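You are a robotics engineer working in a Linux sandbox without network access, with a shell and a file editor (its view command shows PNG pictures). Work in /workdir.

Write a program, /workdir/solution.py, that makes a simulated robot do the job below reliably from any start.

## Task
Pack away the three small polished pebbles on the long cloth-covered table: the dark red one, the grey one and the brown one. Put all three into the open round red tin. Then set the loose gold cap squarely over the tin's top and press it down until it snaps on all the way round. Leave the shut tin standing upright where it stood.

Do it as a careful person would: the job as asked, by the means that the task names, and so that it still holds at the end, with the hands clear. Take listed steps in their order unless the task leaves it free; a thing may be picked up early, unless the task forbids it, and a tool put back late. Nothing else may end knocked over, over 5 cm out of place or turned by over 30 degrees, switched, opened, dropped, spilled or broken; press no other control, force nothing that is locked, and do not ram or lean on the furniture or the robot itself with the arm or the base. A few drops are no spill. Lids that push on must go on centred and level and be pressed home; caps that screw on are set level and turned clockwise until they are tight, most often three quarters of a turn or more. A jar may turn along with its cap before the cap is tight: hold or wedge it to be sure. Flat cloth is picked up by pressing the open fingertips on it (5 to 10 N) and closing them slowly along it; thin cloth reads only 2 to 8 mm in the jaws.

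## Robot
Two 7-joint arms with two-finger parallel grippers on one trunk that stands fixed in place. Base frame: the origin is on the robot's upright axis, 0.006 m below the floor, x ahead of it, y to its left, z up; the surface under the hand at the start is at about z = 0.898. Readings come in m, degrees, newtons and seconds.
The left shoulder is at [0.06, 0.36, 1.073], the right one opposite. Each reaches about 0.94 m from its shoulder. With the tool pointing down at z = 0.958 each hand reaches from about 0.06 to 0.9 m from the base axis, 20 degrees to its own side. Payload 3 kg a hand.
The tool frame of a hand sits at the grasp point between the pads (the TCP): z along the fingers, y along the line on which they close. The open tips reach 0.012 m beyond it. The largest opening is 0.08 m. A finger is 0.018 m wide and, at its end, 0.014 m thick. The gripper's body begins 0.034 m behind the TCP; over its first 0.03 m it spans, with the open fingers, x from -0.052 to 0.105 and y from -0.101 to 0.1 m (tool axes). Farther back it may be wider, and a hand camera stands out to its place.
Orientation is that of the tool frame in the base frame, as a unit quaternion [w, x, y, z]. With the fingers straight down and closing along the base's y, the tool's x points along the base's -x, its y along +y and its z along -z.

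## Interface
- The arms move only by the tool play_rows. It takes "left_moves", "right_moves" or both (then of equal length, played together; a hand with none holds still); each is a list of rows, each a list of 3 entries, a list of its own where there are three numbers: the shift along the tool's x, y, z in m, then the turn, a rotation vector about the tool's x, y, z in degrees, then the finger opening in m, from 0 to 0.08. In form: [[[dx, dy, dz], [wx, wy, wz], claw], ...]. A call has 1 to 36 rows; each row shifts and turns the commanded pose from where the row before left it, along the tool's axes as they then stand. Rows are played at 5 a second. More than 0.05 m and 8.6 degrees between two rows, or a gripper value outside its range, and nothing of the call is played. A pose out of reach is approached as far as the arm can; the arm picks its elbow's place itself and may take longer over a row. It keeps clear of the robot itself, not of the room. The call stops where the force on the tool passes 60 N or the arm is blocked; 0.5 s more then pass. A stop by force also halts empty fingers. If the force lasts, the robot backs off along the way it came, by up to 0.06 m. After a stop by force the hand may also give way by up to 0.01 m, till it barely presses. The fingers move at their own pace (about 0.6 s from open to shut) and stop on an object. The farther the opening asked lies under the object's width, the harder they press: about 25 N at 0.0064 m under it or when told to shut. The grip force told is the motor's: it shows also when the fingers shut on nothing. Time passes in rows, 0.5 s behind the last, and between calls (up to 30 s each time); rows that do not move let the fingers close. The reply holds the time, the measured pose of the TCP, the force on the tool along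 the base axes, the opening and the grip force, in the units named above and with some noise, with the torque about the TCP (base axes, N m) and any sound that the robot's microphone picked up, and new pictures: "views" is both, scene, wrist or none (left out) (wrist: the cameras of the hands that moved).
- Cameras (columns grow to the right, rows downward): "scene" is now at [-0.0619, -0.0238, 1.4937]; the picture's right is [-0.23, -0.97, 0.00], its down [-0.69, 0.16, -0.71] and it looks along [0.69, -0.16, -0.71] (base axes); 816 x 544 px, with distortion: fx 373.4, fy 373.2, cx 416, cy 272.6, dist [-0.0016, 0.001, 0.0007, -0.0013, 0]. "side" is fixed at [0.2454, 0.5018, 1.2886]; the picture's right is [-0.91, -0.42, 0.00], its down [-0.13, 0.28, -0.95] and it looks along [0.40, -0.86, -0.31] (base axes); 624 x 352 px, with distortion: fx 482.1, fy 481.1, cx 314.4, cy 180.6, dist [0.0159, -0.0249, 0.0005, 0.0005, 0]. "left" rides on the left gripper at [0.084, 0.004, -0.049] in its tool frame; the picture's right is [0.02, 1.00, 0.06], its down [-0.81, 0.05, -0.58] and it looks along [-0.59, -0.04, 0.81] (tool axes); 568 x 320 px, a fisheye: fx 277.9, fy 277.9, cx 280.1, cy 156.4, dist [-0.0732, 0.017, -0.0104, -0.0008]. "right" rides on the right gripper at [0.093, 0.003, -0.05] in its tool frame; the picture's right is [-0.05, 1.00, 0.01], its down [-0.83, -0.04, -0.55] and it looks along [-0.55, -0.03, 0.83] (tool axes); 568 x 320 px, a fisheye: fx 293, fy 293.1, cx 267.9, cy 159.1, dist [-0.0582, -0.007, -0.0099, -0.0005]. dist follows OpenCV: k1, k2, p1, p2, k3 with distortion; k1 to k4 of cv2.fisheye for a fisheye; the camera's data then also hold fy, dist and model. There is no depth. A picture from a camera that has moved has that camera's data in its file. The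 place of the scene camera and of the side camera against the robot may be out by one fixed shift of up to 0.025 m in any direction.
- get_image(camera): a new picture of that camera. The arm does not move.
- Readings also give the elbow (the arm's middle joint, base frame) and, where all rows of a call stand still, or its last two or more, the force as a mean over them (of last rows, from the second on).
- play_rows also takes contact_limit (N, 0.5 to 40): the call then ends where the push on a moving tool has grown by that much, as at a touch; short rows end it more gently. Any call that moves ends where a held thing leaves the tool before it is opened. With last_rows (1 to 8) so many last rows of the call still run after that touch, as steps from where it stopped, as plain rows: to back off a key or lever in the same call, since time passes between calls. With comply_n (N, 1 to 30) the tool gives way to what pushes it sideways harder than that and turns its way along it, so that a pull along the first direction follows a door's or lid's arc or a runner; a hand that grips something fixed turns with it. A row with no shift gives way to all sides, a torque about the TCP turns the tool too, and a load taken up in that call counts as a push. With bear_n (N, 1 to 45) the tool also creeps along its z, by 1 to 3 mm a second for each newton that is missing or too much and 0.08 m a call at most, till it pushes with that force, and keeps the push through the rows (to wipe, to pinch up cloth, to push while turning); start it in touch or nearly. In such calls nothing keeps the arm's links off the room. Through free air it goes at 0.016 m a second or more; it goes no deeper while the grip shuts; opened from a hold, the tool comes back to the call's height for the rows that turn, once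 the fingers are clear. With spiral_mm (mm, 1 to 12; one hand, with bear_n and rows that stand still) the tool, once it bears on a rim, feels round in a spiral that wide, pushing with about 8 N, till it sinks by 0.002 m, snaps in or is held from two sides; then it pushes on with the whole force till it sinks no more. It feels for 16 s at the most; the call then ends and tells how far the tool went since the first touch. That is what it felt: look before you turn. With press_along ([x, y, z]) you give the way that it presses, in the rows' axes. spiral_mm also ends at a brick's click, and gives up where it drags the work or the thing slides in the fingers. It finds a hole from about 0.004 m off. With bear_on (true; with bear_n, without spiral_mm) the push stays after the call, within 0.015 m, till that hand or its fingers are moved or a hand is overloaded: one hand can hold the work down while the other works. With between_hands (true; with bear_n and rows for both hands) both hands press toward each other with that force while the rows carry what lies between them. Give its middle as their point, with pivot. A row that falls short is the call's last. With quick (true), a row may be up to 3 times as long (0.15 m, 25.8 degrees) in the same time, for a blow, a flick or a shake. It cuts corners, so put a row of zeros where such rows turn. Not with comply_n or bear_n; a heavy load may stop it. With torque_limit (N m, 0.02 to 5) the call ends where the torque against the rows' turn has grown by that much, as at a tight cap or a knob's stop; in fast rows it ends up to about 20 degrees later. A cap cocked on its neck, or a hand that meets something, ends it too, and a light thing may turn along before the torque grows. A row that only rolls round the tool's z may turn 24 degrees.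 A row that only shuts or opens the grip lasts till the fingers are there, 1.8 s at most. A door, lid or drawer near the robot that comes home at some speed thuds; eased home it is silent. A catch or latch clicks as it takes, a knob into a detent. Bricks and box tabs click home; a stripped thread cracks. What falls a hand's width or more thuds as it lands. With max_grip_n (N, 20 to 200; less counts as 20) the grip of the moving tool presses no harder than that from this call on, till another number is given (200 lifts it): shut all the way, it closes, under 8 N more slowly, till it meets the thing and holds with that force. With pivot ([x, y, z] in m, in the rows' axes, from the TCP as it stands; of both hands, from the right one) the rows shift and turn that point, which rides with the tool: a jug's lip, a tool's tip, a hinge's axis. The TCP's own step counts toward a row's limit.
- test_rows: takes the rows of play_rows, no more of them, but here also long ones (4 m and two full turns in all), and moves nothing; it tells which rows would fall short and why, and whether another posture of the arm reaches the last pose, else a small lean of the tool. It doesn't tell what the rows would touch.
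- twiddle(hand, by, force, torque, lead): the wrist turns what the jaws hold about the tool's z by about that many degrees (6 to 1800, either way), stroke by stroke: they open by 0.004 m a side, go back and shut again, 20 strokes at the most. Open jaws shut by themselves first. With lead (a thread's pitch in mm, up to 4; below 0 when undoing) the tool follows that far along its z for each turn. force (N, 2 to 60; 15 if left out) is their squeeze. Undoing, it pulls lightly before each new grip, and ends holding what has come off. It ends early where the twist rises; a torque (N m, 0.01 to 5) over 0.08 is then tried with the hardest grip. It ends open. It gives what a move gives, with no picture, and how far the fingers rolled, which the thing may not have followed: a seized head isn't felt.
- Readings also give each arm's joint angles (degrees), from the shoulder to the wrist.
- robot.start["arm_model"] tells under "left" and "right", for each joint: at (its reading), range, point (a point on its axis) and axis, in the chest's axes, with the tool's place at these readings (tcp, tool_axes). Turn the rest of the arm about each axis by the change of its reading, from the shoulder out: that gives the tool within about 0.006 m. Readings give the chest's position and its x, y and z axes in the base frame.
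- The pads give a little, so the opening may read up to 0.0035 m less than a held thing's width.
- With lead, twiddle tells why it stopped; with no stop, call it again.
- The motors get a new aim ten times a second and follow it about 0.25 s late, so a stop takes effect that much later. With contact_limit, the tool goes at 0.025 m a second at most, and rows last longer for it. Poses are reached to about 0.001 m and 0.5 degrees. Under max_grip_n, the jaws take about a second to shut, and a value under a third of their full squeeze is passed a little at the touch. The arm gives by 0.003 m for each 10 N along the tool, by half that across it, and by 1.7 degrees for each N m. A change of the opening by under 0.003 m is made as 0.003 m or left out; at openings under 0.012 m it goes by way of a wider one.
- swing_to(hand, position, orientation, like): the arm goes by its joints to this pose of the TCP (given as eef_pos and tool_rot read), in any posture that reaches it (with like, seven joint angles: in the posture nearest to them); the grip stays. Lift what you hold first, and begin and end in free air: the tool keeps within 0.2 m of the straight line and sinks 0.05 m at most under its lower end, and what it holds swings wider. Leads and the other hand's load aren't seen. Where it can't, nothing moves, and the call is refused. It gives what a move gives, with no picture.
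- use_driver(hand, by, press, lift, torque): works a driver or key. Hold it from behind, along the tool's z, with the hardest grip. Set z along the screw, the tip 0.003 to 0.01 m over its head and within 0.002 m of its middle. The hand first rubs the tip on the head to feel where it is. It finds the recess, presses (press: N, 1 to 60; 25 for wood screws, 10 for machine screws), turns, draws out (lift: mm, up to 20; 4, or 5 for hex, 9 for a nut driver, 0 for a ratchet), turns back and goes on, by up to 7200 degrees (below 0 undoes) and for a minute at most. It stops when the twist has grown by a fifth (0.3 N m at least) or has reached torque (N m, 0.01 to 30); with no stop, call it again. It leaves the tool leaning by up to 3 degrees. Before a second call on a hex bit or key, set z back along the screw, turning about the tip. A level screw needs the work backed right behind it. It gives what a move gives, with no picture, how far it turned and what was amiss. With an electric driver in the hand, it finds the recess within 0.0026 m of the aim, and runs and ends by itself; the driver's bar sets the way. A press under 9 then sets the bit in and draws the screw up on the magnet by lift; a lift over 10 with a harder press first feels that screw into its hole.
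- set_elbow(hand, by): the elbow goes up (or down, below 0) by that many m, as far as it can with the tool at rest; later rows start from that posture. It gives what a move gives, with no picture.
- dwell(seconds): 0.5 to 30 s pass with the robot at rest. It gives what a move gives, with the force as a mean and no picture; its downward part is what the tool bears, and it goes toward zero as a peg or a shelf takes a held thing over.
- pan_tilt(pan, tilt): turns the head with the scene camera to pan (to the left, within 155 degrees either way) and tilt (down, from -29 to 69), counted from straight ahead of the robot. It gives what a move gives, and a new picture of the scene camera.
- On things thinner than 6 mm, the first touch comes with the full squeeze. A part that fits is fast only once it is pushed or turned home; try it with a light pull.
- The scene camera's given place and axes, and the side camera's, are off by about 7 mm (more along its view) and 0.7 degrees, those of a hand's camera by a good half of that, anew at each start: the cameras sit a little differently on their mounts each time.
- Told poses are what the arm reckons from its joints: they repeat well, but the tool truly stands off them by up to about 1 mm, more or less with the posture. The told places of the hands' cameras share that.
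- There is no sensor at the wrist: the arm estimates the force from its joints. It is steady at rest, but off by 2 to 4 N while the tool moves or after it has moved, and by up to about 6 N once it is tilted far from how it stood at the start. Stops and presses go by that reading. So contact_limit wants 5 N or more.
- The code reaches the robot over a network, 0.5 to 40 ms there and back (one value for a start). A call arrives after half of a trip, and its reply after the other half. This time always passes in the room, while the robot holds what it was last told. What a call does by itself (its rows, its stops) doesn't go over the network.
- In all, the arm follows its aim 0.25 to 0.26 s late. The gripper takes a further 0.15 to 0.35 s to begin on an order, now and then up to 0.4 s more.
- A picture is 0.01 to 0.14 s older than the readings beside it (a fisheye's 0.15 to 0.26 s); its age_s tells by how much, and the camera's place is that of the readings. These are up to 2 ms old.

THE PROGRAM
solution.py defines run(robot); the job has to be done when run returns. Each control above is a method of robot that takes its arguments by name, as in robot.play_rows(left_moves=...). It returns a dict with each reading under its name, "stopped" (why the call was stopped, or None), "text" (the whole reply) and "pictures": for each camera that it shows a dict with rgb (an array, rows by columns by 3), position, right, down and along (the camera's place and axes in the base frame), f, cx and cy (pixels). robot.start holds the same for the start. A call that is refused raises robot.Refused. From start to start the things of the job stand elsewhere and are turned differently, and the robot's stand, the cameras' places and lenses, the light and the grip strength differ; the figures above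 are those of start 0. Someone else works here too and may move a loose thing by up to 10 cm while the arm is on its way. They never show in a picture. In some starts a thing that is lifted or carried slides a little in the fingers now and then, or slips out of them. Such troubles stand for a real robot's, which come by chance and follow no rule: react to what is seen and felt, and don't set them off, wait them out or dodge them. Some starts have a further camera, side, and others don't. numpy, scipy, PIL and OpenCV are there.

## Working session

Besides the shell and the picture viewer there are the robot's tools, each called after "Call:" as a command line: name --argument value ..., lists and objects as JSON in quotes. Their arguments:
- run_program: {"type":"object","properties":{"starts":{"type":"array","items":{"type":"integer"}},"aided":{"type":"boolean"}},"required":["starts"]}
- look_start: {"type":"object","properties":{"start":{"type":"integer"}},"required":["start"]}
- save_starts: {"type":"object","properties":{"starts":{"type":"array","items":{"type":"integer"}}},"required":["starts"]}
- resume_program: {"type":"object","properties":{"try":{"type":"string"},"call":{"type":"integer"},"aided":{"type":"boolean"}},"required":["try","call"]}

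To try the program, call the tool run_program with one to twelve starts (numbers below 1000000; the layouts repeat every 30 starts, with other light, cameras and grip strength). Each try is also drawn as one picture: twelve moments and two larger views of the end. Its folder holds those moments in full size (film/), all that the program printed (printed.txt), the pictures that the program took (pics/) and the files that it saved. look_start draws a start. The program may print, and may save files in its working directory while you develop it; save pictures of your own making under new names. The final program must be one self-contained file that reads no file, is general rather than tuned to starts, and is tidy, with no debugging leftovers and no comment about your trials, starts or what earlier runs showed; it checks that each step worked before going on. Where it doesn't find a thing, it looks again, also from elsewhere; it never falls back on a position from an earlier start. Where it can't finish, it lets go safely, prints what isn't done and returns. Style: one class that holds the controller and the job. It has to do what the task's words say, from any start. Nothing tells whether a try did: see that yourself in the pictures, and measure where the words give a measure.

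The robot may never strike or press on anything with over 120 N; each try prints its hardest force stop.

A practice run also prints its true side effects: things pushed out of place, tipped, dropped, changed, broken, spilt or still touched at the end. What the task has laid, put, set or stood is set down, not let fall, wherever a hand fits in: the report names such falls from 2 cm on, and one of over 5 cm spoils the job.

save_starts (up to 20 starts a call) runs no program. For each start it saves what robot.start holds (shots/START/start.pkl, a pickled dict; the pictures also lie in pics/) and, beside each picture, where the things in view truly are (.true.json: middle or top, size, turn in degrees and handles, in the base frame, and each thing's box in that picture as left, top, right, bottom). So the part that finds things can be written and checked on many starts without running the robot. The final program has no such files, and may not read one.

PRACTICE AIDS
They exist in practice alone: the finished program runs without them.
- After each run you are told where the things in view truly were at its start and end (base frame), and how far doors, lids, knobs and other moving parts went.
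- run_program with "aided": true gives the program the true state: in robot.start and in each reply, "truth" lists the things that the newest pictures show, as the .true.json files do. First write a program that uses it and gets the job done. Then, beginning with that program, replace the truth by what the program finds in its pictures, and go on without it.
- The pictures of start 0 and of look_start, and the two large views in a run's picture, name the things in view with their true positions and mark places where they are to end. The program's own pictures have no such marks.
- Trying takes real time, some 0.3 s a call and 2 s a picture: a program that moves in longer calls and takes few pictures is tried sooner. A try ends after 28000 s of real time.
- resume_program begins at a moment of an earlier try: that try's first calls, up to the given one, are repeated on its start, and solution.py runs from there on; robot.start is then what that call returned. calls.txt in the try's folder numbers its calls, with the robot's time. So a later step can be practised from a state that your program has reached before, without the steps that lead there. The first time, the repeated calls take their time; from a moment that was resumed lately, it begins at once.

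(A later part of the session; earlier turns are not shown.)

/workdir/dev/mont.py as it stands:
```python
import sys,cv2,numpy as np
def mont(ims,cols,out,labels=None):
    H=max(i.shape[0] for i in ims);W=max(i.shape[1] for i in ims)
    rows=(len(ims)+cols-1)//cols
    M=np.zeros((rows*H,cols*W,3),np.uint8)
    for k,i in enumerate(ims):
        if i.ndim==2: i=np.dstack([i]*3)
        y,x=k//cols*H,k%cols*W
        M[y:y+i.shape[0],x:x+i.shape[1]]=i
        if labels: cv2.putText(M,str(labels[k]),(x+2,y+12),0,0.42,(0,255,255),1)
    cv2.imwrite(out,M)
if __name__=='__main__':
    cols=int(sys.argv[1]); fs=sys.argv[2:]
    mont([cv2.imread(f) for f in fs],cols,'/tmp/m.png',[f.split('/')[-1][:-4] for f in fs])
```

```bash
cd /workdir && sed -n 420,800p dev/main.py
```

```text
    def texture(self, view, points, step):
        colour, seen = self.sample(view, points)
        grey, weight = np.log(colour.sum(2) + 1), seen.astype(np.float32)
        fine, wide = (self.blur(grey * weight, s) / (self.blur(weight, s) + 1e-6) for s in (1, 6))
        return (fine - wide) * weight, seen & self.is_cloth(self.blur(colour, 0.003 / step))

    def sweep_table(self, views, heights):
        """The height at which the views agree best on the cloth's pattern."""
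        scores = []
        for z in heights:
            points = self.grid(self.FIELD + ((0.14, 0), (0, 0)), 0.005, z)
            maps = [np.clip(t, -0.2, 0.2) * usable for t, usable in (self.texture(v, points, 0.005) for v in views)]
            scores.append((sum(maps) ** 2).sum() / (sum((m ** 2).sum() for m in maps) + 1e-9))
        return heights[np.argmax(scores)]

    def match(self, views, step):
        """Spots of the cloth's pattern in two views each: the views' numbers and the rays in their cameras."""
        points = self.grid(self.FIELD, step, self.table)
        maps, details, numbers, rays = [], [], [], []
        for view in views:
            texture, usable = self.texture(view, points, step)
            maps.append(np.clip(128 + 250 * texture, 0, 255).astype(np.uint8))
            usable = cv2.erode(usable.astype(np.uint8), np.ones((19, 19), np.uint8), borderValue=0)
            details.append(usable * self.detail(view, points))
        frames, sharpest = [self.frame(v) for v in views], np.argmax(details, 0)
        for i, first in enumerate(maps):
            mask = (details[i] > 0) & (sharpest == i) & (cv2.cornerMinEigenVal(first, 11) > 0.001)
            corners = cv2.goodFeaturesToTrack(first, 120, 0.02, 7, mask=mask.astype(np.uint8), blockSize=11)
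            corners = np.zeros((0, 2), np.float32) if corners is None else corners[:, 0]
            for j, second in enumerate(maps):
                starts = corners[details[j][tuple(corners.astype(int).T[::-1])] > 0.4 / step]
                if j == i or len(starts) == 0:
                    continue
                ends, found, _ = cv2.calcOpticalFlowPyrLK(
                    first, second, starts, None, winSize=(17, 17), maxLevel=2 * (step > 0.002))
                for pair in np.stack([starts, ends], 1)[found[:, 0] > 0]:
                    patches = [cv2.getRectSubPix(m, (17, 17), at.tolist()) for m, at in zip((first, second), pair)]
                    if cv2.matchTemplate(*patches, cv2.TM_CCOEFF_NORMED).item() > 0.8:
                        spots = [np.append(self.FIELD[0] + step * at[::-1], self.table) for at in pair]
                        numbers.append((i, j))
                        rays.append([(spot - frames[k][0]) @ frames[k][1] for k, spot in zip((i, j), spots)])
        if len(numbers) < 20:
            raise RuntimeError("the cloth's pattern was not found")
        return np.array(numbers), np.array(rays)

    def calibrate(self, views, steps):
        """Fits the cameras' mounts, the table's height and a small error of the arm in each view."""
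        hands = list(self.SIDES)
        owner = [hands.index(v.hand) for v in views]
        places, told = np.array([v.place for v in views]), np.array([v.axes for v in views])
        mount_spread, arm_spread = np.repeat((0.004, 0.007), 3), np.repeat((0.0004, 0.001), 3)
        table_spread = 0.0001 if self.table_felt else 0.02

        def misfit(values, numbers, rays, step):
            error = (values[1:13].reshape(2, 6) * mount_spread)[owner] + values[13:].reshape(-1, 6) * arm_spread
            eyes = (places + np.einsum("nij,nj->ni", told, error[:, :3]))[numbers]
            rays = np.einsum("nkij,nkj->nki", (told @ Rotation.from_rotvec(error[:, 3:]).as_matrix())[numbers], rays)
            spots = eyes + rays * (self.table + values[0] * table_spread - eyes[..., 2:]) / rays[..., 2:]
            gaps = (spots[:, 0, :2] - spots[:, 1, :2]) / (0.4 * step)
            return np.append(0.6 * gaps / (1 + (gaps ** 2).sum(1, keepdims=True)) ** 0.4, values)

        for step in steps:
            guess = np.concatenate([[0], *(self.mount[h] / mount_spread for h in hands), np.zeros(6 * len(views))])
            values = least_squares(misfit, guess, args=(*self.match(views, step), step), max_nfev=25).x
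            self.mount = dict(zip(hands, values[1:13].reshape(2, 6) * mount_spread))
            self.table += values[0] * table_spread

    def map_table(self, views):
        """Finds the table's front edge, the wall, and how high the clutter can be at most."""
        points = self.grid(self.FIELD, 0.004, self.table)
        colours, seen = (np.array(a) for a in zip(*(self.sample(v, points) for v in views)))
        votes = (self.is_green(np.array([self.blur(c, 1) for c in colours])) & self.is_cloth(colours) & seen).sum(0)
        green = (votes >= 2) & (votes > 0.8 * seen.sum(0))
        green = points[self.opened(green.astype(np.uint8), 3) > 0][:, :2]
        edges = []
        for middle in (180, 0):
            angles = np.radians(middle + np.arange(-25, 25.5, 0.5))
            normals = np.column_stack([np.cos(angles), np.sin(angles)])
            ends = np.percentile(green @ normals.T, 99.8, axis=0)
            best = np.argmin(ends - normals @ green.mean(0))
            edges.append(np.append(normals[best], ends[best] + 0.004))
        self.front, self.wall = edges
        self.relief = np.full(self.grid(self.FIELD, self.CELL, 0).shape[:2], 0.2)
        for height in np.arange(19, -1, -1) * 0.01:
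            points = self.grid(self.FIELD, self.CELL, self.table + height)
            votes = sum(self.is_cloth(colour) & seen for colour, seen in (self.sample(v, points) for v in views))
            self.relief[votes >= 2] = height
        self.relief[~self.on_table(points)] = 0
        for thing in self.things():
            self.relief[np.linalg.norm(points[..., :2] - thing.top[:2], axis=-1) < thing.radius + thing.height] = 0

    def on_table(self, points):
        return (points[..., :2] @ self.front[:2] < self.front[2]) & (points[..., :2] @ self.wall[:2] < self.wall[2])

    def feel_table(self):
        spot = self.free_spot()
        hand, pose = self.best_pose([self.hand], spot, self.OPEN)
        self.travel(pose)
        if self.creep(pose + (0, 0, 0.012, 0, 0)) and not self.creep(pose - (0, 0, 0.012, 0, 0), 0.0015):
            felt = self.measured(hand)[0][2] - self.tip_depth(pose[4])
            if abs(felt - self.table) < 0.008:
                self.table, self.table_felt = felt, True
        self.rise()

    # ---- Finding the tin and the cap

    def spot_round(self, kind, views, field, radius, height, z):
        """The place in the field, at height z, that looks most like the cap's gold disc or the tin's bright rim."""
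        step = 0.002
        points = self.grid(field, step, z)
        shown = 0
        for view in views:
            colour, seen = self.sample(view, points)
            alike, red = self.likeness(kind, colour), np.maximum(colour[..., 0] - colour[..., 1], 0)
            line = np.minimum((red - self.opened(red, 2)) / (0.4 * red + 0.2), 1) * alike
            shown = shown + np.dstack([alike, line, seen]) * (seen * (self.detail(view, points) / 500) ** 2)[..., None]
        off = np.hypot(*np.mgrid[-28:29, -28:29]) * step - radius
        sums = [cv2.filter2D(shown, -1, mask / mask.sum())
                for mask in (off < 0, (off > 0.002) & (off < 0.016), np.abs(off + 0.001) < 0.002)]
        inside, outside, rim = (summed / (summed[..., 2:] + 0.05) for summed in sums)
        score = (inside[..., 0] - outside[..., 0] + 2 * rim[..., 1] * (kind == "tin")) * self.on_table(points)
        if score.max() < 0.45:
            return None
        return SimpleNamespace(kind=kind, top=points.reshape(-1, 3)[score.argmax()], radius=radius, height=height,
                               up=self.UP)

    def edge_rays(self, thing, view, band):
        """Rays to the thing's outline within a band of where it should be: eye, ray, on its foot or not, slant."""
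        eye = self.frame(view)[0]
        angles = np.linspace(0, 2 * np.pi, 360, endpoint=False)[:, None]
        first = np.cross(thing.up, (0, 1, 0)) / np.hypot(thing.up[0], thing.up[2])
        out = np.cos(angles) * first + np.sin(angles) * np.cross(thing.up, first)
        ring = thing.top + thing.radius * out
        foot = (((eye - ring) * out).sum(1) > 0)[2::5].repeat(5) & (thing.kind == "cap")
        ring -= np.outer(foot, thing.height * thing.up)
        slant = np.maximum(np.cos(np.arctan2(((eye - ring) * out).sum(1), (eye - ring) @ thing.up)), 0.25)
        shifts = np.arange(-band - 0.001, band + 0.0011, 0.0002)
        points = ring[:, None] + (out / slant[:, None])[:, None] * shifts[:, None]
        colour = self.sample(view, points)[0].reshape(72, 5, -1, 3).mean(1)
        colour = cv2.GaussianBlur(colour, (9, 1), 1.5)
        alike = self.likeness(thing.kind, colour)
        if thing.kind == "tin":
            edge = -np.gradient(colour[..., 0] - colour[..., 1], axis=1)
        elif band > 0.0015:
            edge = -np.gradient(cv2.GaussianBlur(alike, (15, 1), 3), axis=1)
        else:
            edge = np.linalg.norm(np.gradient(colour, axis=1), axis=2)
        rows, peak = np.arange(72), edge[:, 5:-5].argmax(1) + 5
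        near = np.maximum(edge - 0.7 * edge[rows, peak, None], 0) * (np.abs(np.arange(len(shifts)) - peak[:, None]) < 4)
        spots = (points[2::5] * (near + 1e-12)[..., None]).sum(1) / (near + 1e-12).sum(1)[:, None]
        pixels = self.project(view, spots)
        good = ((edge[rows, peak] > 0.025) & (alike[rows, peak - 5] > 0.4) & (peak > 5) & (peak < len(shifts) - 6)
                & (pixels > 3).all(1) & (pixels < np.array(view.clear.shape[::-1]) - 4).all(1))
        return np.column_stack([np.tile(eye, (72, 1)), spots - eye, foot[2::5], slant[2::5]])[good]

    def fit_round(self, guess, views, z=0.001, size=0.0003, tilt=0.0, bands=(0.005, 0.0025, 0.0012, 0.0012)):
        """Fits the tin's rim or the cap's outline to the views; None if they do not show it near the guess.

        z, size and tilt tell how far the guess may be off in these.
        """
        is_cap = guess.kind == "cap"
        spread = np.array([0.02, 0.02, z, size, size * is_cap / 3, tilt, tilt])
        fillet = 0.025 * guess.radius * is_cap

        def shaped(values):
            change = values * spread
            up = guess.up + (*change[5:], 0)
            radius = guess.radius + change[3]
            return SimpleNamespace(kind=guess.kind, top=guess.top + change[:3], radius=radius,
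                                   height=guess.height * radius / guess.radius + change[4], up=up / np.linalg.norm(up))

        def gaps(thing, edges):
            eyes, rays, foot, slant = edges[:, :3], edges[:, 3:6], edges[:, 6], edges[:, 7]
            rounded = fillet * (1 - foot)
            offsets = eyes - thing.top + np.outer(foot * thing.height + rounded, thing.up)
            hits = offsets - rays * ((offsets @ thing.up) / (rays @ thing.up))[:, None]
            metres = (np.linalg.norm(hits, axis=1) - thing.radius + rounded) * slant - rounded
            return metres * views[0].focal[0] / np.linalg.norm(rays, axis=1)

        def misfit(values, edges, scale):
            pixels = gaps(shaped(values), edges) / scale
            return np.append(pixels / (1 + pixels ** 2) ** 0.4, values)

        values, thing = np.zeros(7), guess
        for band in bands:
            edges = np.vstack([self.edge_rays(thing, view, band) for view in views])
            if len(edges) < 15:
                return None
            values = least_squares(misfit, values, args=(edges, band / 0.0015), x_scale="jac").x
            thing = shaped(values)
        fitting = np.abs(gaps(thing, edges)) < 1.2
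        thing.support = fitting.sum()
        return thing if thing.support >= 22 and fitting.mean() > 0.55 else None

    def find_tin(self, views):
        """Tries the sizes that the tin may have, and takes the rim that most edges agree with."""
        found = []
        for radius in np.arange(0.024, 0.039, 0.002):
            height = self.TIN_HEIGHT_PER_RADIUS * radius
            guess = self.spot_round("tin", views, self.FIELD, radius, height, self.table + height)
            tin = guess and self.fit_round(guess, views, 0.005, 0.003)
            if tin and abs((tin.top[2] - self.table) / tin.radius - self.TIN_HEIGHT_PER_RADIUS) < 0.35:
                tin.height = tin.top[2] - self.table
                found.append(tin)
        return max(found, key=lambda tin: tin.support, default=None)

    def find_cap(self, views, field):
        """Looks for the cap on the tin and on the table."""
        radius = self.cap.radius if self.cap else 1.06 * self.tin.radius
        height = self.cap.height if self.cap else self.CAP_HEIGHT_PER_RADIUS * radius
        found = []
        for z in (self.tin.top[2] + 0.4 * height, self.table + height):
            guess = self.spot_round("cap", views, field, radius, height, z)
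            cap = guess and self.fit_round(guess, views, 0.005, 0.0003 if self.cap else 0.003, 0.1)
            if cap and abs(cap.top[2] - z) < 0.02 and abs(cap.radius - radius) < 0.003:
                found.append(cap)
        return max(found, key=lambda cap: cap.support, default=None)

    # ---- Finding the pebbles

    @staticmethod
    def opened(image, radius):
        disc = cv2.getStructuringElement(cv2.MORPH_ELLIPSE, (2 * radius + 1, 2 * radius + 1))
        return cv2.morphologyEx(image, cv2.MORPH_OPEN, disc)

    def hidden(self, view, points):
        """Which points the tin or the cap hides in a view."""
        eye = self.frame(view)[0]
        rays = eye - points
        mask = np.zeros(points.shape[:2], bool)
        for thing in self.things():
            if thing.kind in ("tin", "cap"):
                away = thing.top - points
                share = (away[..., :2] * rays[..., :2]).sum(-1) / ((rays[..., :2] ** 2).sum(-1) + 1e-9)
                share = np.clip(share, (self.table - points[..., 2]) / rays[..., 2], away[..., 2] / rays[..., 2])
                mask |= np.linalg.norm((away - share[..., None] * rays)[..., :2], axis=-1) < thing.radius + 0.004
        return mask

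    def shades(self, views, points):
        """For each view: how red, pale, blue and like bare cloth the points are, and how much it counts there."""
        colours, seen = (np.array(a) for a in zip(*(self.sample(view, points) for view in views)))
        colours = np.array([self.blur(colour, 0.8) for colour in colours])
        r, g, b = np.moveaxis(colours, -1, 0)
        bare = self.is_green(colours) & (g < 1.8) | (colours.max(-1) < 0.7)
        layers = {"reddish": 4 * np.maximum(r - g - 0.8 * np.maximum(g - b, 0), 0), "grey": 0.7 * colours.min(-1),
                  "blue": b / (np.maximum(r, g) + 0.01), "bare": bare.astype(np.float32)}
        return layers, seen * np.array([~self.hidden(view, points) * self.detail(view, points) ** 2 for view in views])

    def fuse(self, views, points):
        """The shades at the points, as most of the views that show them agree."""
        layers, weights = self.shades(views, points)
        for name, layer in layers.items():
            order = np.argsort(layer, 0)
            summed = np.cumsum(np.take_along_axis(weights, order, 0), 0)
            pick = np.take_along_axis(order, (summed < 0.4 * summed[-1]).sum(0, keepdims=True), 0)
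            layers[name] = np.take_along_axis(layer, pick, 0)[0] * (summed[-1] > 0)
        return layers

    def find_pebbles(self, views, field):
        """Small round patches that are reddish (the dark red and the brown pebble) or grey."""
        step = 0.0015
        points = self.grid(field, step, self.table + self.PEBBLE_HEIGHT / 2)
        red, pale, blue, bare = self.fuse(views, points).values()
        found = []
        for kind, layer in (("reddish", self.blur(red, 0.8)), ("grey", pale)):
            lift = self.opened(layer - self.opened(layer, 14), 3)
            peaks = self.opened(lift, 4) * self.on_table(points)
            while peaks.max() > 0.4:
                peak, contrast = np.unravel_index(peaks.argmax(), peaks.shape), peaks.max()
                share = 0.45 if kind == "reddish" else 0.65
                labels = cv2.connectedComponents((lift > share * contrast).astype(np.uint8))[1]
                patch = labels == labels[peak]
                away = cv2.distanceTransform((~patch).astype(np.uint8), cv2.DIST_L2, 3) * step
                peaks[away < 0.006] = 0
                spots = points[patch][:, :2]
                narrow, long = 4 * np.sqrt(np.abs(np.linalg.eigvalsh(np.cov(spots.T))))
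                tint = np.median(red[patch]) / (np.median(pale[patch]) + 0.07)
                if 0.013 < narrow and 0.018 < long < 0.045:
                    shape = np.exp(-(np.log(np.sqrt(narrow * long) / 0.024) / 0.45) ** 2) * min(1, 1.5 * narrow / long)
                    found.append(SimpleNamespace(
                        kind=kind, top=np.append(spots.mean(0), self.table + self.PEBBLE_HEIGHT), radius=long / 2,
                        height=self.PEBBLE_HEIGHT, up=self.UP, outline=spots - spots.mean(0),
                        score=contrast * shape, f=[contrast,narrow*1e3,long*1e3,tint,np.median(pale[patch]),np.median(blue[patch]),bare[(away > 0.005) & (away < 0.016)].mean(),bare[(away > 0.005) & (away < 0.035)].mean()]))
        return found

    def standing_out(self, patch, views, height):
        """How clearly a patch shows when the views are laid over each other at a height above the table."""
        step = 0.002
        layers, weights = self.shades(views, self.grid(self.around(patch.top, 0.028), step, self.table + height))
        blend = (layers[patch.kind] * weights).sum(0) / (weights.sum(0) + 1)
        reach = np.hypot(*np.mgrid[-9:10, -9:10]) * step
        disc, ring = reach < 0.012, (reach > 0.012) & (reach < 0.018)
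        spot = disc / disc.sum() - ring / ring.sum()
        return max(cv2.matchTemplate(blend.astype(np.float32), spot.astype(np.float32), cv2.TM_CCORR).max(), 1e-3)

    def list_pebbles(self, views):
        """Notes the pebbles that lie on the table: unlike the cloth's flecks, they stand out best above it."""
        found = self.find_pebbles(views, self.FIELD)
        for patch in found:
            flat, raised = (self.standing_out(patch, views, height) for height in (0, 0.6 * self.PEBBLE_HEIGHT))
            patch.f+=[raised,raised/flat,raised/self.standing_out(patch, views,0.04)]
            patch.score = np.sqrt(patch.score * raised) * min(1, raised / flat)
        self.ranked = found = sorted(found, key=lambda patch: -patch.score)
        self.pebbles = []
        for kind, count in self.PEBBLES.items():
            alike = [p for p in found if p.kind == kind and p.score > 0.65 - 0.05 * min(self.vain_searches, 2)][:count]
            stray = sum(p.score > 0.8 and self.apart(p.top, self.tin.top) < 0.2 for p in alike[self.wanted[kind]:])
            self.wanted[kind] += stray
            self.pebbles += alike[:self.wanted[kind]]

    # ---- Looking about

    def survey(self, shift=0.0):
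        """Views of the table from several sides, by both hands."""
        views = []
        for hand in sorted(self.SIDES, key=lambda h: h != self.hand):
            self.park()
            self.use(hand)
            self.grip(self.OPEN)
            side = self.SIDES[hand]
            for x, y, z, yaw, pitch in ((0.46, 0.24, 0.3, 0, -12), (0.6, 0.18, 0.25, 0, -15), (0.6, 0.08, 0.22, 70, 0),
                                        (0.56, 0.02, 0.17, 0, -10), (0.62, 0.16, 0.22, -110, 0)):
                self.move(self.within_reach((x - shift, side * y, self.table + z, side * yaw, pitch)), 0.04)
                views.append(self.look())
        return views

    def look_around(self):
        """Three views of the surroundings of the hand."""
        views, middle = [], self.at_height(self.pose(), self.travel_height() + 0.02)
        for shift in (0.08, 0, -0.08):
            pose = middle + (*(shift * self.axes(middle)[:2, 0]), 0, 0, 0)
            pose[:2] -= self.wall[:2] * max(0, (pose - middle)[:2] @ self.wall[:2] - self.room_to_wall(middle))
            self.travel(self.within_reach(pose))
            views.append(self.look())
        return views

    def room_to_wall(self, pose):
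        return max(0, self.wall[2] - pose[:2] @ self.wall[:2] - 0.15)

    @staticmethod
    def apart(first, second):
        return np.linalg.norm(first[:2] - second[:2])

    def refind(self, thing, views):
        """Brings a thing's place up to date from a view or two; False if they do not show it near the old one."""
        if thing is self.tin:
            guess = self.spot_round("tin", views, self.around(thing.top, 0.2), thing.radius, thing.height, thing.top[2])
            found = guess and self.fit_round(guess, views) or self.fit_round(thing, views)
        elif thing is self.cap:
            found = self.find_cap(views, self.around(thing.top, 0.2))
        else:
            found = next((p for p in self.find_pebbles(views, self.around(thing.top, 0.08))
                          if p.kind == thing.kind and self.apart(p.top, thing.top) < 0.012), None)
        if found:
            vars(thing).update(vars(found))
        return bool(found)

    def still_there(self, thing):
        """Looks whether a thing is where it was; the tin and the cap are looked for nearby if they are not."""
        before = thing.top
        found = self.refind(thing, [self.look()])
        if not found and thing.kind in ("tin", "cap"):
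            found = self.refind(thing, self.look_around())
        if not found:
            raise RuntimeError(f"the {self.NAMES[thing.kind]} is no longer to be seen where it was")
        return self.apart(thing.top, before) < 0.012

    def get_bearings(self):
        """Finds the table, calibrates the cameras on it and finds the things."""
        height = min(place[2] for place, _ in self.aim.values())
        views = []
        for x, y, pitch in ((0.46, 0.22, -12), (0.38, 0.34, 0)):
            for self.hand, side in sorted(self.SIDES.items(), key=lambda item: item[1] * self.aim[item[0]][0][1]):
                self.move((x, side * y, height, 0, pitch), 0.04)
                views.append(self.look())
        self.hand = None
        self.balance(views)
        self.table = self.sweep_table(views, height - np.arange(0.12, 0.6, 0.008))
        views = self.survey()
        self.balance(views)
        self.calibrate(views, (0.003, 0.0025, 0.0015))
```

```bash
cd /workdir && sed -n 800,1100p dev/main.py; cat dev/rec.py dev/build.sh; cat /tmp/a.py; cat dev/mkset.py
```

```text
        self.calibrate(views, (0.003, 0.0025, 0.0015))
        self.take_stock(views)
        self.feel_table()
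        self.calibrate(views, (0.0025, 0.0015, 0.0012))
        self.tin = self.cap = None
        self.take_stock(views)

    def take_stock(self, views):
        """Finds everything anew in the views of a survey."""
        if self.wall is None:
            self.map_table(views)
        tin = self.find_tin(views)
        self.tin = tin or self.tin
        self.cap = self.tin and self.find_cap(views, self.FIELD)
        if not tin and not self.cap_on_tin():
            raise RuntimeError("the tin was not found")
        self.list_pebbles(views)
        self.map_table(views)

    def cap_on_tin(self):
        return bool(self.cap) and self.cap.top[2] > self.tin.top[2] - 0.01

    # ---- Taking and putting

    def approach(self, thing):
        """Brings a hand over a thing as it lies now; gives the rest of the plan for taking it."""
        for _ in range(4):
            hand, pose, opening, reaches_tin = self.plan_grasp(thing)
            self.use(hand)
            self.grip(self.OPEN)
            self.travel(pose)
            if self.still_there(thing):
                return pose, opening, reaches_tin
        raise RuntimeError(f"the {self.NAMES[thing.kind]} does not stay where it is seen")

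    def take(self, thing):
        """Picks a thing up; False if the hand that got at it cannot bring it to the tin."""
        name = self.NAMES[thing.kind]
        pose, opening, reaches_tin = self.approach(thing)
        lift = np.array([0, 0, 0.035, 0, 0])
        pose[:2] = thing.top[:2]
        self.travel(pose)
        self.grip(opening)
        if not self.creep(pose + lift):
            self.fail(pose, f"the hand was stopped on its way down to the {name}")
        if not self.refind(thing, [self.look()]) or self.apart(thing.top, pose) > 0.012:
            self.fail(pose, f"the {name} is not to be seen under the hand")
        pose[:2] = thing.top[:2]
        self.creep(pose + 0.7 * lift)
        self.settle(pose + 0.7 * lift)
        if not self.creep(pose, 0.003) and self.pose()[2] > pose[2] + 0.003:
            self.fail(pose, f"a finger came down on something at the {name}")
        self.grip(0)
        if self.width() < (2 * thing.radius - 0.007 if thing is self.cap else 0.011):
            self.fail(pose, f"the jaws did not get the {name}")
        place, axes = self.measured(self.hand)
        self.held, self.hold = thing, np.array([thing.top - place, thing.up]) @ axes * (1, 0, 1)
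        self.move(self.pose() + lift, 0.008)
        self.rise()
        return reaches_tin

    def bringing(self, pose, top):
        """The pose, shifted so that the middle of the held thing's top comes to a point."""
        return self.placed(pose, top - self.axes(pose) @ self.hold[0])

    def upright_pitch(self):
        """The pitch at which the held thing is level."""
        return np.degrees(np.arctan2(-self.hold[1, 0], -self.hold[1, 2]))

    def put_aside(self):
        """Sets the held thing down on bare cloth, where both hands get at it."""
        thing, spot = self.held, self.free_spot()
        top = spot + thing.height * self.UP
        pose = self.bringing(self.best_pose([self.hand], spot, self.OPEN, pitch=self.upright_pitch())[1], top)
        self.travel(pose)
        if self.creep(pose + (0, 0, 0.012, 0, 0)):
            self.creep(pose - (0, 0, 0.006, 0, 0), 0.002)
        self.let_go(0.02)
        thing.top, thing.up = top, self.UP
        self.rise()

    def fetch(self, thing):
        """Gets a thing into a hand that reaches the tin, by way of the table if need be."""
        if not self.take(thing):
            self.put_aside()
            self.take(thing)

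    # ---- The pebbles

    def pack(self, pebble):
        self.fetch(pebble)
        for _ in range(4):
            opening = self.width() + 0.008
            pose = self.best_pose([self.hand], self.tin.top + 0.002 * self.UP, opening, (self.tin,))[1]
            self.travel(pose)
            if not self.still_there(self.tin):
                continue
            middle = self.hold[0] - self.hold[1] * pebble.height / 2
            pose[:2] = (self.tin.top - self.axes(pose) @ middle)[:2]
            self.travel(pose)
            rim = self.creep(pose) and self.fit_round(self.tin, [self.look()])
            if rim and self.apart(rim.top, self.tin.top) < 0.004:
                self.let_go(0.008)
                self.play(self.rest(3))
                self.grip(0)
                if self.width() > 0.008:
                    self.grip(self.width() + 0.012)
                self.pebbles = [other for other in self.pebbles if other is not pebble]
                self.wanted[pebble.kind] -= 1
                self.rise()
                return
            self.failed.append((self.hand, pose))
        raise RuntimeError("the pebble could not be brought into the tin's mouth")

    # ---- The cap

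    def sight(self):
        """Measures how the cap sits in the jaws; done beside the tin's rim, the camera's errors cancel."""
        place, axes = self.measured(self.hand)
        self.cap.top, self.cap.up = place + axes @ self.hold[0], axes @ self.hold[1]
        seen = self.fit_round(self.cap, [self.look()], 0.002, 0.0001, 0.05, (0.01, 0.005, 0.0025, 0.0012, 0.0012))
        if not seen:
            raise RuntimeError("the cap does not sit in the jaws as it was taken")
        self.hold = np.array([seen.top - place, seen.up]) @ axes

    def slip_over(self, level):
        """From above, brings the cap over the rim, on which it would stand at the level pose; True if it sinks on.

        One edge dips beside the rim first and is drawn against it, which centres the two; then the cap is levelled.
        """
        cap = self.cap
        way = max((-1, 1), key=lambda way: min(self.links(self.hand, level + (0, 0, 0, 0, 12 * way))[1], 0.05))
        side = way * self.axes(level * (1, 1, 1, 1, 0))[:, 0]
        edge = self.hold[0] + (cap.radius * side - cap.height * self.UP) @ self.axes(level)

        def dipped(tilt, beside, depth):
            pose = level + (0, 0, 0, 0, way * tilt)
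            shift = (self.axes(level) - self.axes(pose)) @ edge + beside * side - depth * self.UP
            return self.placed(pose, level[:3] + shift)

        if not self.move(dipped(12, 0.007, -0.02), 0.005) or not self.creep(dipped(12, 0.007, -0.004)):
            return False
        self.settle(dipped(12, 0.007, -0.004))
        dip = 0.1 * cap.radius
        for stage in ((12, 0.007, dip), (12, -0.003, dip), (6, -0.003, dip), (0, -0.003, dip), (0, 0, 1.5 * dip)):
            if not self.creep(dipped(*stage), 0.001, 8):
                return False
        touched = not self.creep(dipped(0, 0, cap.height + 0.003), 0.001)
        return touched and level[2] - self.pose()[2] > 0.5 * cap.height

    def set_cap(self):
        self.fetch(self.cap)
        cap, tin = self.cap, self.tin
        for _ in range(4):
            pose = self.best_pose([self.hand], tin.top - 0.01 * self.UP, self.OPEN, (tin,), self.upright_pitch())[1]
            self.travel(pose)
            if not self.still_there(tin):
                continue
            self.travel(pose)
            self.sight()
            pose[4] = self.upright_pitch()
            if self.slip_over(self.bringing(pose, tin.top + cap.height * self.UP)):
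                cap.top, cap.up = self.pose()[:3] + self.axes(pose) @ self.hold[0], self.UP
                self.let_go(0.012)
                self.move(self.pose() + (0, 0, 0.025, 0, 0), 0.005)
                return
            self.failed.append((self.hand, pose))
        raise RuntimeError("the cap does not go over the tin's rim")

    def cap_seated(self):
        """Whether the cap, as last seen, lies level and low on the tin."""
        return (self.cap_on_tin() and self.cap.top[2] - self.tin.top[2] < 0.62 * self.cap.height
                and self.cap.up[2] > np.cos(np.radians(6)))

    def press_cap(self):
        """Presses on the cap's middle with shut fingertips, harder step by step, until it snaps."""
        hand, pose = self.best_pose(self.SIDES, self.cap.top, 0, (self.tin, self.cap))
        self.use(hand)
        self.travel(pose)
        self.grip(self.OPEN)
        if not self.still_there(self.cap) or not self.cap_seated():
            raise RuntimeError("the cap does not lie squarely on the tin")
        tip = self.axes(pose) @ (np.sign(pose[4]) * self.FINGER / 2, 0, self.TIP)
        pose = self.placed(pose, self.cap.top - tip)
        self.travel(pose)
        self.grip(0)
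        if not self.creep(pose + (0, 0, 0.006, 0, 0)) or self.creep(pose - (0, 0, 0.01, 0, 0), 0.0012):
            self.fail(pose, "the cap's top was not felt where it was seen")
        self.play(self.rest(3))
        touch, idle = self.pose(), self.force()
        for _ in range(16):
            push = self.force() - idle
            if push[2] > (25 if self.snapped else self.HARDEST_PRESS):
                break
            relief = push[:2] / 6000 + 0.5 * (touch[:2] - self.measured(hand)[0][:2])
            if not self.move(self.pose() + (*relief, -0.0025, 0, 0), 0.0015, pressing=True):
                break
        self.move(touch, 0.004, pressing=True)
        self.move(touch + (0, 0, 0.02, 0, 0), 0.01)
        if not self.snapped:
            self.fail(pose, "the cap did not snap on")

    # ---- The job

    def recover(self):
        """Leaves the working hand empty and above everything."""
        if self.hand:
            if self.held:
                self.put_aside()
            elif self.width() > self.claw[self.hand] + 0.003:
                self.let_go(0.015)
            self.rise()

    def advance(self, attempt):
        """Looks at how things stand and does what is to be done next; True once it sees the job done."""
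        if self.table_felt:
            self.take_stock(self.survey(0.03 * (attempt % 3)))
        else:
            self.get_bearings()
        if self.snapped and self.cap_seated():
            return True
        self.snapped = False
        if self.pebbles:
            for pebble in sorted(self.pebbles, key=lambda pebble: self.apart(pebble.top, self.tin.top)):
                self.pack(pebble)
        elif any(self.wanted.values()):
            self.vain_searches += 1
            if self.vain_searches == 3:
                self.wanted = {kind: max(0, n - self.lost_by_tin.count(kind)) for kind, n in self.wanted.items()}
            raise RuntimeError("not all of the pebbles were found")
        elif not self.cap:
            raise RuntimeError("the cap was not found")
        else:
            if not self.cap_seated():
                self.set_cap()
            self.press_cap()
        return False

    def work(self):
        for attempt in range(14):
            try:
                self.recover()
                if self.advance(attempt):
                    self.park()
                    print("The three pebbles are in the tin and its cap has snapped on.")
                    return
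            except (RuntimeError, self.robot.Refused) as setback:
                print("Setback:", setback)
        self.recover()
        self.park()
        print(f"Not done: {sum(self.wanted.values())} pebbles are not packed, and the tin is not known to be shut.")


def run(robot):
    PebblePacker(robot).work()


# ---- development recorder (not part of the final program)
import pickle as _pk, time as _tm, traceback as _tb, copy as _cp
np.set_printoptions(precision=4, suppress=True, linewidth=200)
class _Rec:
    def __init__(s, robot):
        s._r = robot; s.start = robot.start; s.Refused = robot.Refused; s.log = []; s.T = {}; s.lines = []
        s.note(robot.start)
    def note(s, r):
        for t in r.get('truth') or []:
            if t['name'] in ('tea tin', 'garnet pebble', 'jasper pebble', 'quartz pebble') or (t['name'] == 'lid' and t['size'][0] > 0.05 and t['centre'][1] < 0.55):
                s.T[t['name']] = t
    def __getattr__(s, name):
        def call(**k):
            r = getattr(s._r, name)(**k); s.note(r)
            s.log.append((name, k, {a: b for a, b in r.items() if a != 'truth'}, dict(s.T)))
            return r
        return call
def _fmt(a):
    if isinstance(a, SimpleNamespace) and hasattr(a, 'kind'):
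        return '<%s %s r%.2f h%.1f up%s %s %s>' % (a.kind, a.top, a.radius * 1e3, a.height * 1e3, np.round(a.up[:2], 3), getattr(a, 'support', ''), '%.2f' % a.score if hasattr(a, 'score') else '')
    if isinstance(a, SimpleNamespace): return 'view'
    if isinstance(a, (list, tuple)): return '[' + ','.join(_fmt(b) for b in a[:4]) + ']'
    return str(a)
def run(robot):
    R = _Rec(robot); P = PebblePacker(R); depth = [0]; states = []
    def say(*a): R.lines.append('%4d %6.1f ' % (len(R.log), P.now['t']) + ' ' * depth[0] + ' '.join(str(x) for x in a))
    def truth(): return ' '.join('%s%s' % (n[:4], np.array([*t['centre'][:2], t['foot_top_z'][1]])) for n, t in R.T.items())
    def wrap(name, leaf):
        f = getattr(P, name)
        def g(*a, **k):
            args = ' '.join(_fmt(x) for x in a)
            if not leaf: say('>', name, args)
            if name in ('refind', 'sight', 'take_stock'):
                states.append((name, len(R.log), _cp.deepcopy({a: b for a, b in vars(P).items() if a != 'robot' and not callable(b)})))
            depth[0] += 1
            try: r = f(*a, **k)
            except Exception as e:
                depth[0] -= 1; say('!', name, repr(e)); raise
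            depth[0] -= 1
            extra = ''
            if name in ('creep', 'move', 'settle', 'grip'):
                extra = 'at %s F%s w%.4f %s %s' % (P.measured(P.hand)[0], P.force(), P.width(), (P.now['stopped'] or '')[:60], P.now.get('heard') or '')
            if name == 'refind': extra = _fmt(a[0]) + ' TRUE ' + truth()
            if name == 'sight': extra = str(P.hold.ravel()) + ' TRUE ' + truth()
            if name == 'calibrate': extra = 'table %.4f %s' % (P.table, P.mount)
            if name == 'take_stock': extra = '\n'.join(['', _fmt(P.tin), _fmt(P.cap), ' '.join('%s%s%.2f' % (p.kind[0], p.top[:2].round(3), p.score) for p in P.ranked[:7]), 'TRUE ' + truth()])
            if leaf or extra or r is not None: say('=' if leaf else '<', name, args if leaf else '', '->', _fmt(r), extra)
            if name == 'pack' and PEEK:
                pose = P.pose(); pose[4] = -25; ax = P.axes(pose)
                pose[:2] = P.tin.top[:2] - (ax @ (0.088, 0, -0.05))[:2]
                P.grip(0.08); P.travel(P.within_reach(pose)); P.look(); say('PEEK')
            return r
        setattr(P, name, g)
    for n in 'advance take pack put_aside set_cap slip_over press_cap travel survey look_around feel_table park'.split(): wrap(n, False)
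    for n in 'creep move settle grip refind sight plan_grasp best_pose calibrate take_stock fit_round'.split(): wrap(n, True)
    t = _tm.process_time()
    try: P.work()
    except Exception: print(_tb.format_exc())
    finally:
        print('cpu %.0f s, robot %.0f s, %d calls' % (_tm.process_time() - t, P.now['t'], len(R.log)))
        open('trace.txt', 'w').write('\n'.join(R.lines))
        _pk.dump(dict(start=robot.start, log=R.log, states=states), open('log.pkl', 'wb'))
PEEK = False
#!/bin/bash
cd /workdir && cat dev/main.py dev/rec.py > solution.py && python3 -m py_compile solution.py && (python3 -m pyflakes dev/main.py 2>/dev/null || true)
from replay import *
A=[]
for f in sorted(glob.glob('/tmp/sv/*_[12].pkl')):
    P,V,T=load(f)
    if f.endswith('1.pkl'): P.take_stock(V)
    else: P.list_pebbles(V)
    got=[which(p,T)+p.kind[0] for p in P.ranked]
    if f.endswith('1.pkl') and not {'garnr','jaspr','quarg'}<=set(got): print('MISS',f,got)
    for p in P.ranked: A.append((f[8:-4],which(p,T) if f.endswith('1.pkl') or '41' in f else 'F',p))
pickle.dump(A,open('/tmp/cands.pkl','wb'))
print('contrast narrow long tint pale blue bare16 bare35 raised r/flat r/high score')
for kind,names in(('grey',['quar']),('reddish',['garn']),('reddish',['jasp']),('grey',['garn','jasp'])):
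    F=np.array([p.f+[p.score] for _,w,p in A if p.kind==kind and w in names]); print(kind,names,len(F))
    if len(F): print(np.percentile(F,[0,10,50,100],axis=0))
for kind,c in(('grey',16),('reddish',8)):
    for n,w,p in sorted([a for a in A if a[1]=='F' and a[2].kind==kind],key=lambda a:-a[2].score)[:c]: print(n[9:],p.top[:2],np.array(p.f+[p.score]))
from replay import *
import os
os.makedirs('/tmp/sv',exist_ok=True)
for d in sys.argv[1:]:
    name=d.split('/')[-1]; r=Run(name); T=layout(name)
    for i,(k,n) in enumerate(r.states('take_stock')[:5]):
        if i==0: continue
        P=r.state(k); idx=[j for j in range(n) if r.log[j][0]=='get_image']
        V=r.views(P,n,10 if int(name[:3])<12 else 12); P.robot=None
        for v in V: v.image=v.image.astype(np.uint8); v.clear=v.clear.astype(np.uint8)
        P.now={a:b for a,b in P.now.items() if a!='pictures'}
        pickle.dump((P,V,T),open('/tmp/sv/%s_%d.pkl'%(name,i),'wb'))
    print(name,[n[:4] for n in T if 'pebble' in n or n in('lid','tea tin')],end='; ')
```

```bash
cd /workdir && cat dev/replay.py dev/ed.py dev/tr.sh dev/pics.py py; ls runs /tmp/sv; nproc; free -g; df -h /workdir /tmp | tail -2
```

```text
import sys,glob,time,pickle,copy; sys.path.insert(0,'/workdir/dev')
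from main import *
from mont import mont
np.set_printoptions(precision=2,suppress=True,linewidth=200)
class Fake:
    def get_image(s,camera): return s.r
class Run:
    def __init__(s,name):
        s.name=name; D=pickle.load(open(glob.glob('/workdir/runs/%s/log.pkl'%name)[0],'rb')); s.D=D; s.log=D['log']
        s.T0={t['name']:t for t in D['start'].get('truth') or []}
    def state(s,k):
        R=Fake(); R.start=s.D['start']; P=PebblePacker(R); vars(P).update(copy.deepcopy(s.D['states'][k][2])); return P
    def states(s,name): return [(k,st[1]) for k,st in enumerate(s.D['states']) if st[0]==name]
    def views(s,P,n,count):
        idx=[k for k in range(n) if s.log[k][0]=='get_image'][-count:]; V=[]
        keep=P.hand,P.now
        for k in idx:
            j=k
            while 'left_eef_pos' not in s.log[j][2]: j-=1
            P.now=s.log[j][2]; P.hand=s.log[k][1]['camera']; P.robot.r=s.log[k][2]; v=P.look(); v.T=s.log[k][3]; v.n=k+1; V.append(v)
        P.hand,P.now=keep
        return V
def top(T,n): return np.array([*T[n]['centre'][:2],T[n]['foot_top_z'][1]])
def crop(P,v,p,half=50,scale=3):
    c=P.project(v,np.array([p]),1.5)[0]
    im=cv2.getRectSubPix(v.image.astype(np.uint8),(2*half,2*half),(float(np.clip(c[0],0,567)),float(np.clip(c[1],0,319))))
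    return cv2.resize(im[...,::-1],None,fx=scale,fy=scale,interpolation=cv2.INTER_CUBIC)
import json,re
def layout(name):
    T={}
    for f in glob.glob('/workdir/shots/%d/pics/*.true.json'%(int(re.search(r'start(\d+)',name)[1])%30)):
        J=json.load(open(f))
        for t in (J if isinstance(J,list) else J.get('things',[])):
            if t['name']!='lid' or (t['size'][0]>0.05 and t['centre'][1]<0.3): T[t['name']]=t
    return T
def load(f):
    P,V,T=pickle.load(open(f,'rb'))
    for v in V: v.image=v.image.astype(np.float32); v.clear=v.clear.astype(np.float32)
    if not hasattr(P,'vain_searches'): P.vain_searches=0
    return P,V,T
def which(p,T):
    for n in T:
        if 'pebble' in n and np.linalg.norm(p.top[:2]-T[n]['centre'][:2])<0.015: return n[:4]
    return 'F'
class Ed:
    def __init__(s,f='/workdir/dev/main.py'): s.f=f; s.s=open(f).read()
    def rep(s,a,b,n=1):
        assert s.s.count(a)==n,(s.s.count(a),a)
        s.s=s.s.replace(a,b)
    def between(s,a,b,new):
        i=s.s.index(a); j=s.s.index(b,i); s.s=s.s[:i]+new+s.s[j:]
    def save(s): open(s.f,'w').write(s.s)
#!/bin/bash
# tr.sh RUN FROM TO [PATTERN]
awk -v a=$2 -v b=$3 '$1+0>=a && $1+0<=b' /workdir/runs/$1/trace.txt | grep -E "${4:-.}" | sed -E 's/  +/ /g; s/\[ /[/g; s/stopped in row [0-9]+ \([a-z]+ hand\)://; s/ up\[0. 0.\]//g; s/fit_round.*->/fit/; s/(refind|plan_grasp|best_pose) .* ->/\1/; s/ w0.0(799|800)//; s/the force on the tool change.?//' | cut -c1-${5:-200}
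import sys,pickle,cv2; sys.path.insert(0,'/workdir/dev')
from mont import mont
import glob
D=pickle.load(open(glob.glob('/workdir/runs/%s/log.pkl'%sys.argv[1])[0],'rb'))
ims=[];lab=[]
for n in map(int,sys.argv[3:]):
    k=n-1
    while not D['log'][k][2].get('pictures'): k-=1
    for c,p in D['log'][k][2]['pictures'].items(): ims.append(p['rgb'][...,::-1]); lab.append('%d %s'%(k+1,c))
mont(ims,int(sys.argv[2]),'/tmp/m.png',lab)
#!/bin/bash
PYTHONPATH=$PYTHONPATH:/workdir/dev exec python3 "$@"
/tmp/sv:
008_start0_1.pkl
008_start0_2.pkl
010_start12_1.pkl
010_start12_2.pkl
010_start12_3.pkl
010_start2_1.pkl
010_start2_2.pkl
010_start4_1.pkl
010_start4_2.pkl
010_start6_1.pkl
010_start6_2.pkl
010_start7_1.pkl
010_start7_2.pkl
011_start31_1.pkl
011_start31_2.pkl
011_start31_3.pkl
011_start31_4.pkl
011_start33_1.pkl
011_start33_2.pkl
011_start33_3.pkl
011_start35_1.pkl
011_start35_2.pkl
011_start35_3.pkl
011_start38_1.pkl
011_start38_2.pkl
011_start38_3.pkl
011_start39_1.pkl
011_start39_2.pkl
011_start39_3.pkl
011_start40_1.pkl
011_start40_2.pkl
011_start40_3.pkl
011_start41_1.pkl
011_start41_2.pkl
011_start41_3.pkl
011_start41_4.pkl
011_start42_1.pkl
011_start42_2.pkl
011_start42_3.pkl
011_start42_4.pkl
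011_start43_1.pkl
011_start43_2.pkl
011_start43_3.pkl
011_start45_1.pkl
011_start45_2.pkl
011_start45_3.pkl
011_start46_1.pkl
011_start46_2.pkl
011_start46_3.pkl
011_start49_1.pkl
011_start49_2.pkl
011_start49_3.pkl

runs:
002_start0
003_start1
003_start3
004_start18
005_start18
006_start12
006_start13
006_start14
006_start2
006_start4
006_start7
007_start12
008_start0
009_start0
009_start1
010_start12
010_start13
010_start2
010_start4
010_start6
010_start7
011_start31
011_start33
011_start35
011_start38
011_start39
011_start40
011_start41
011_start42
011_start43
011_start45
011_start46
011_start49
2
               total        used        free      shared  buff/cache   available
Mem:               3           0           3           0           0           3
Swap:              0           0           0
/dev/vda        252G  4.0G   78G   5% /
/dev/vda        252G  4.0G   78G   5% /
```

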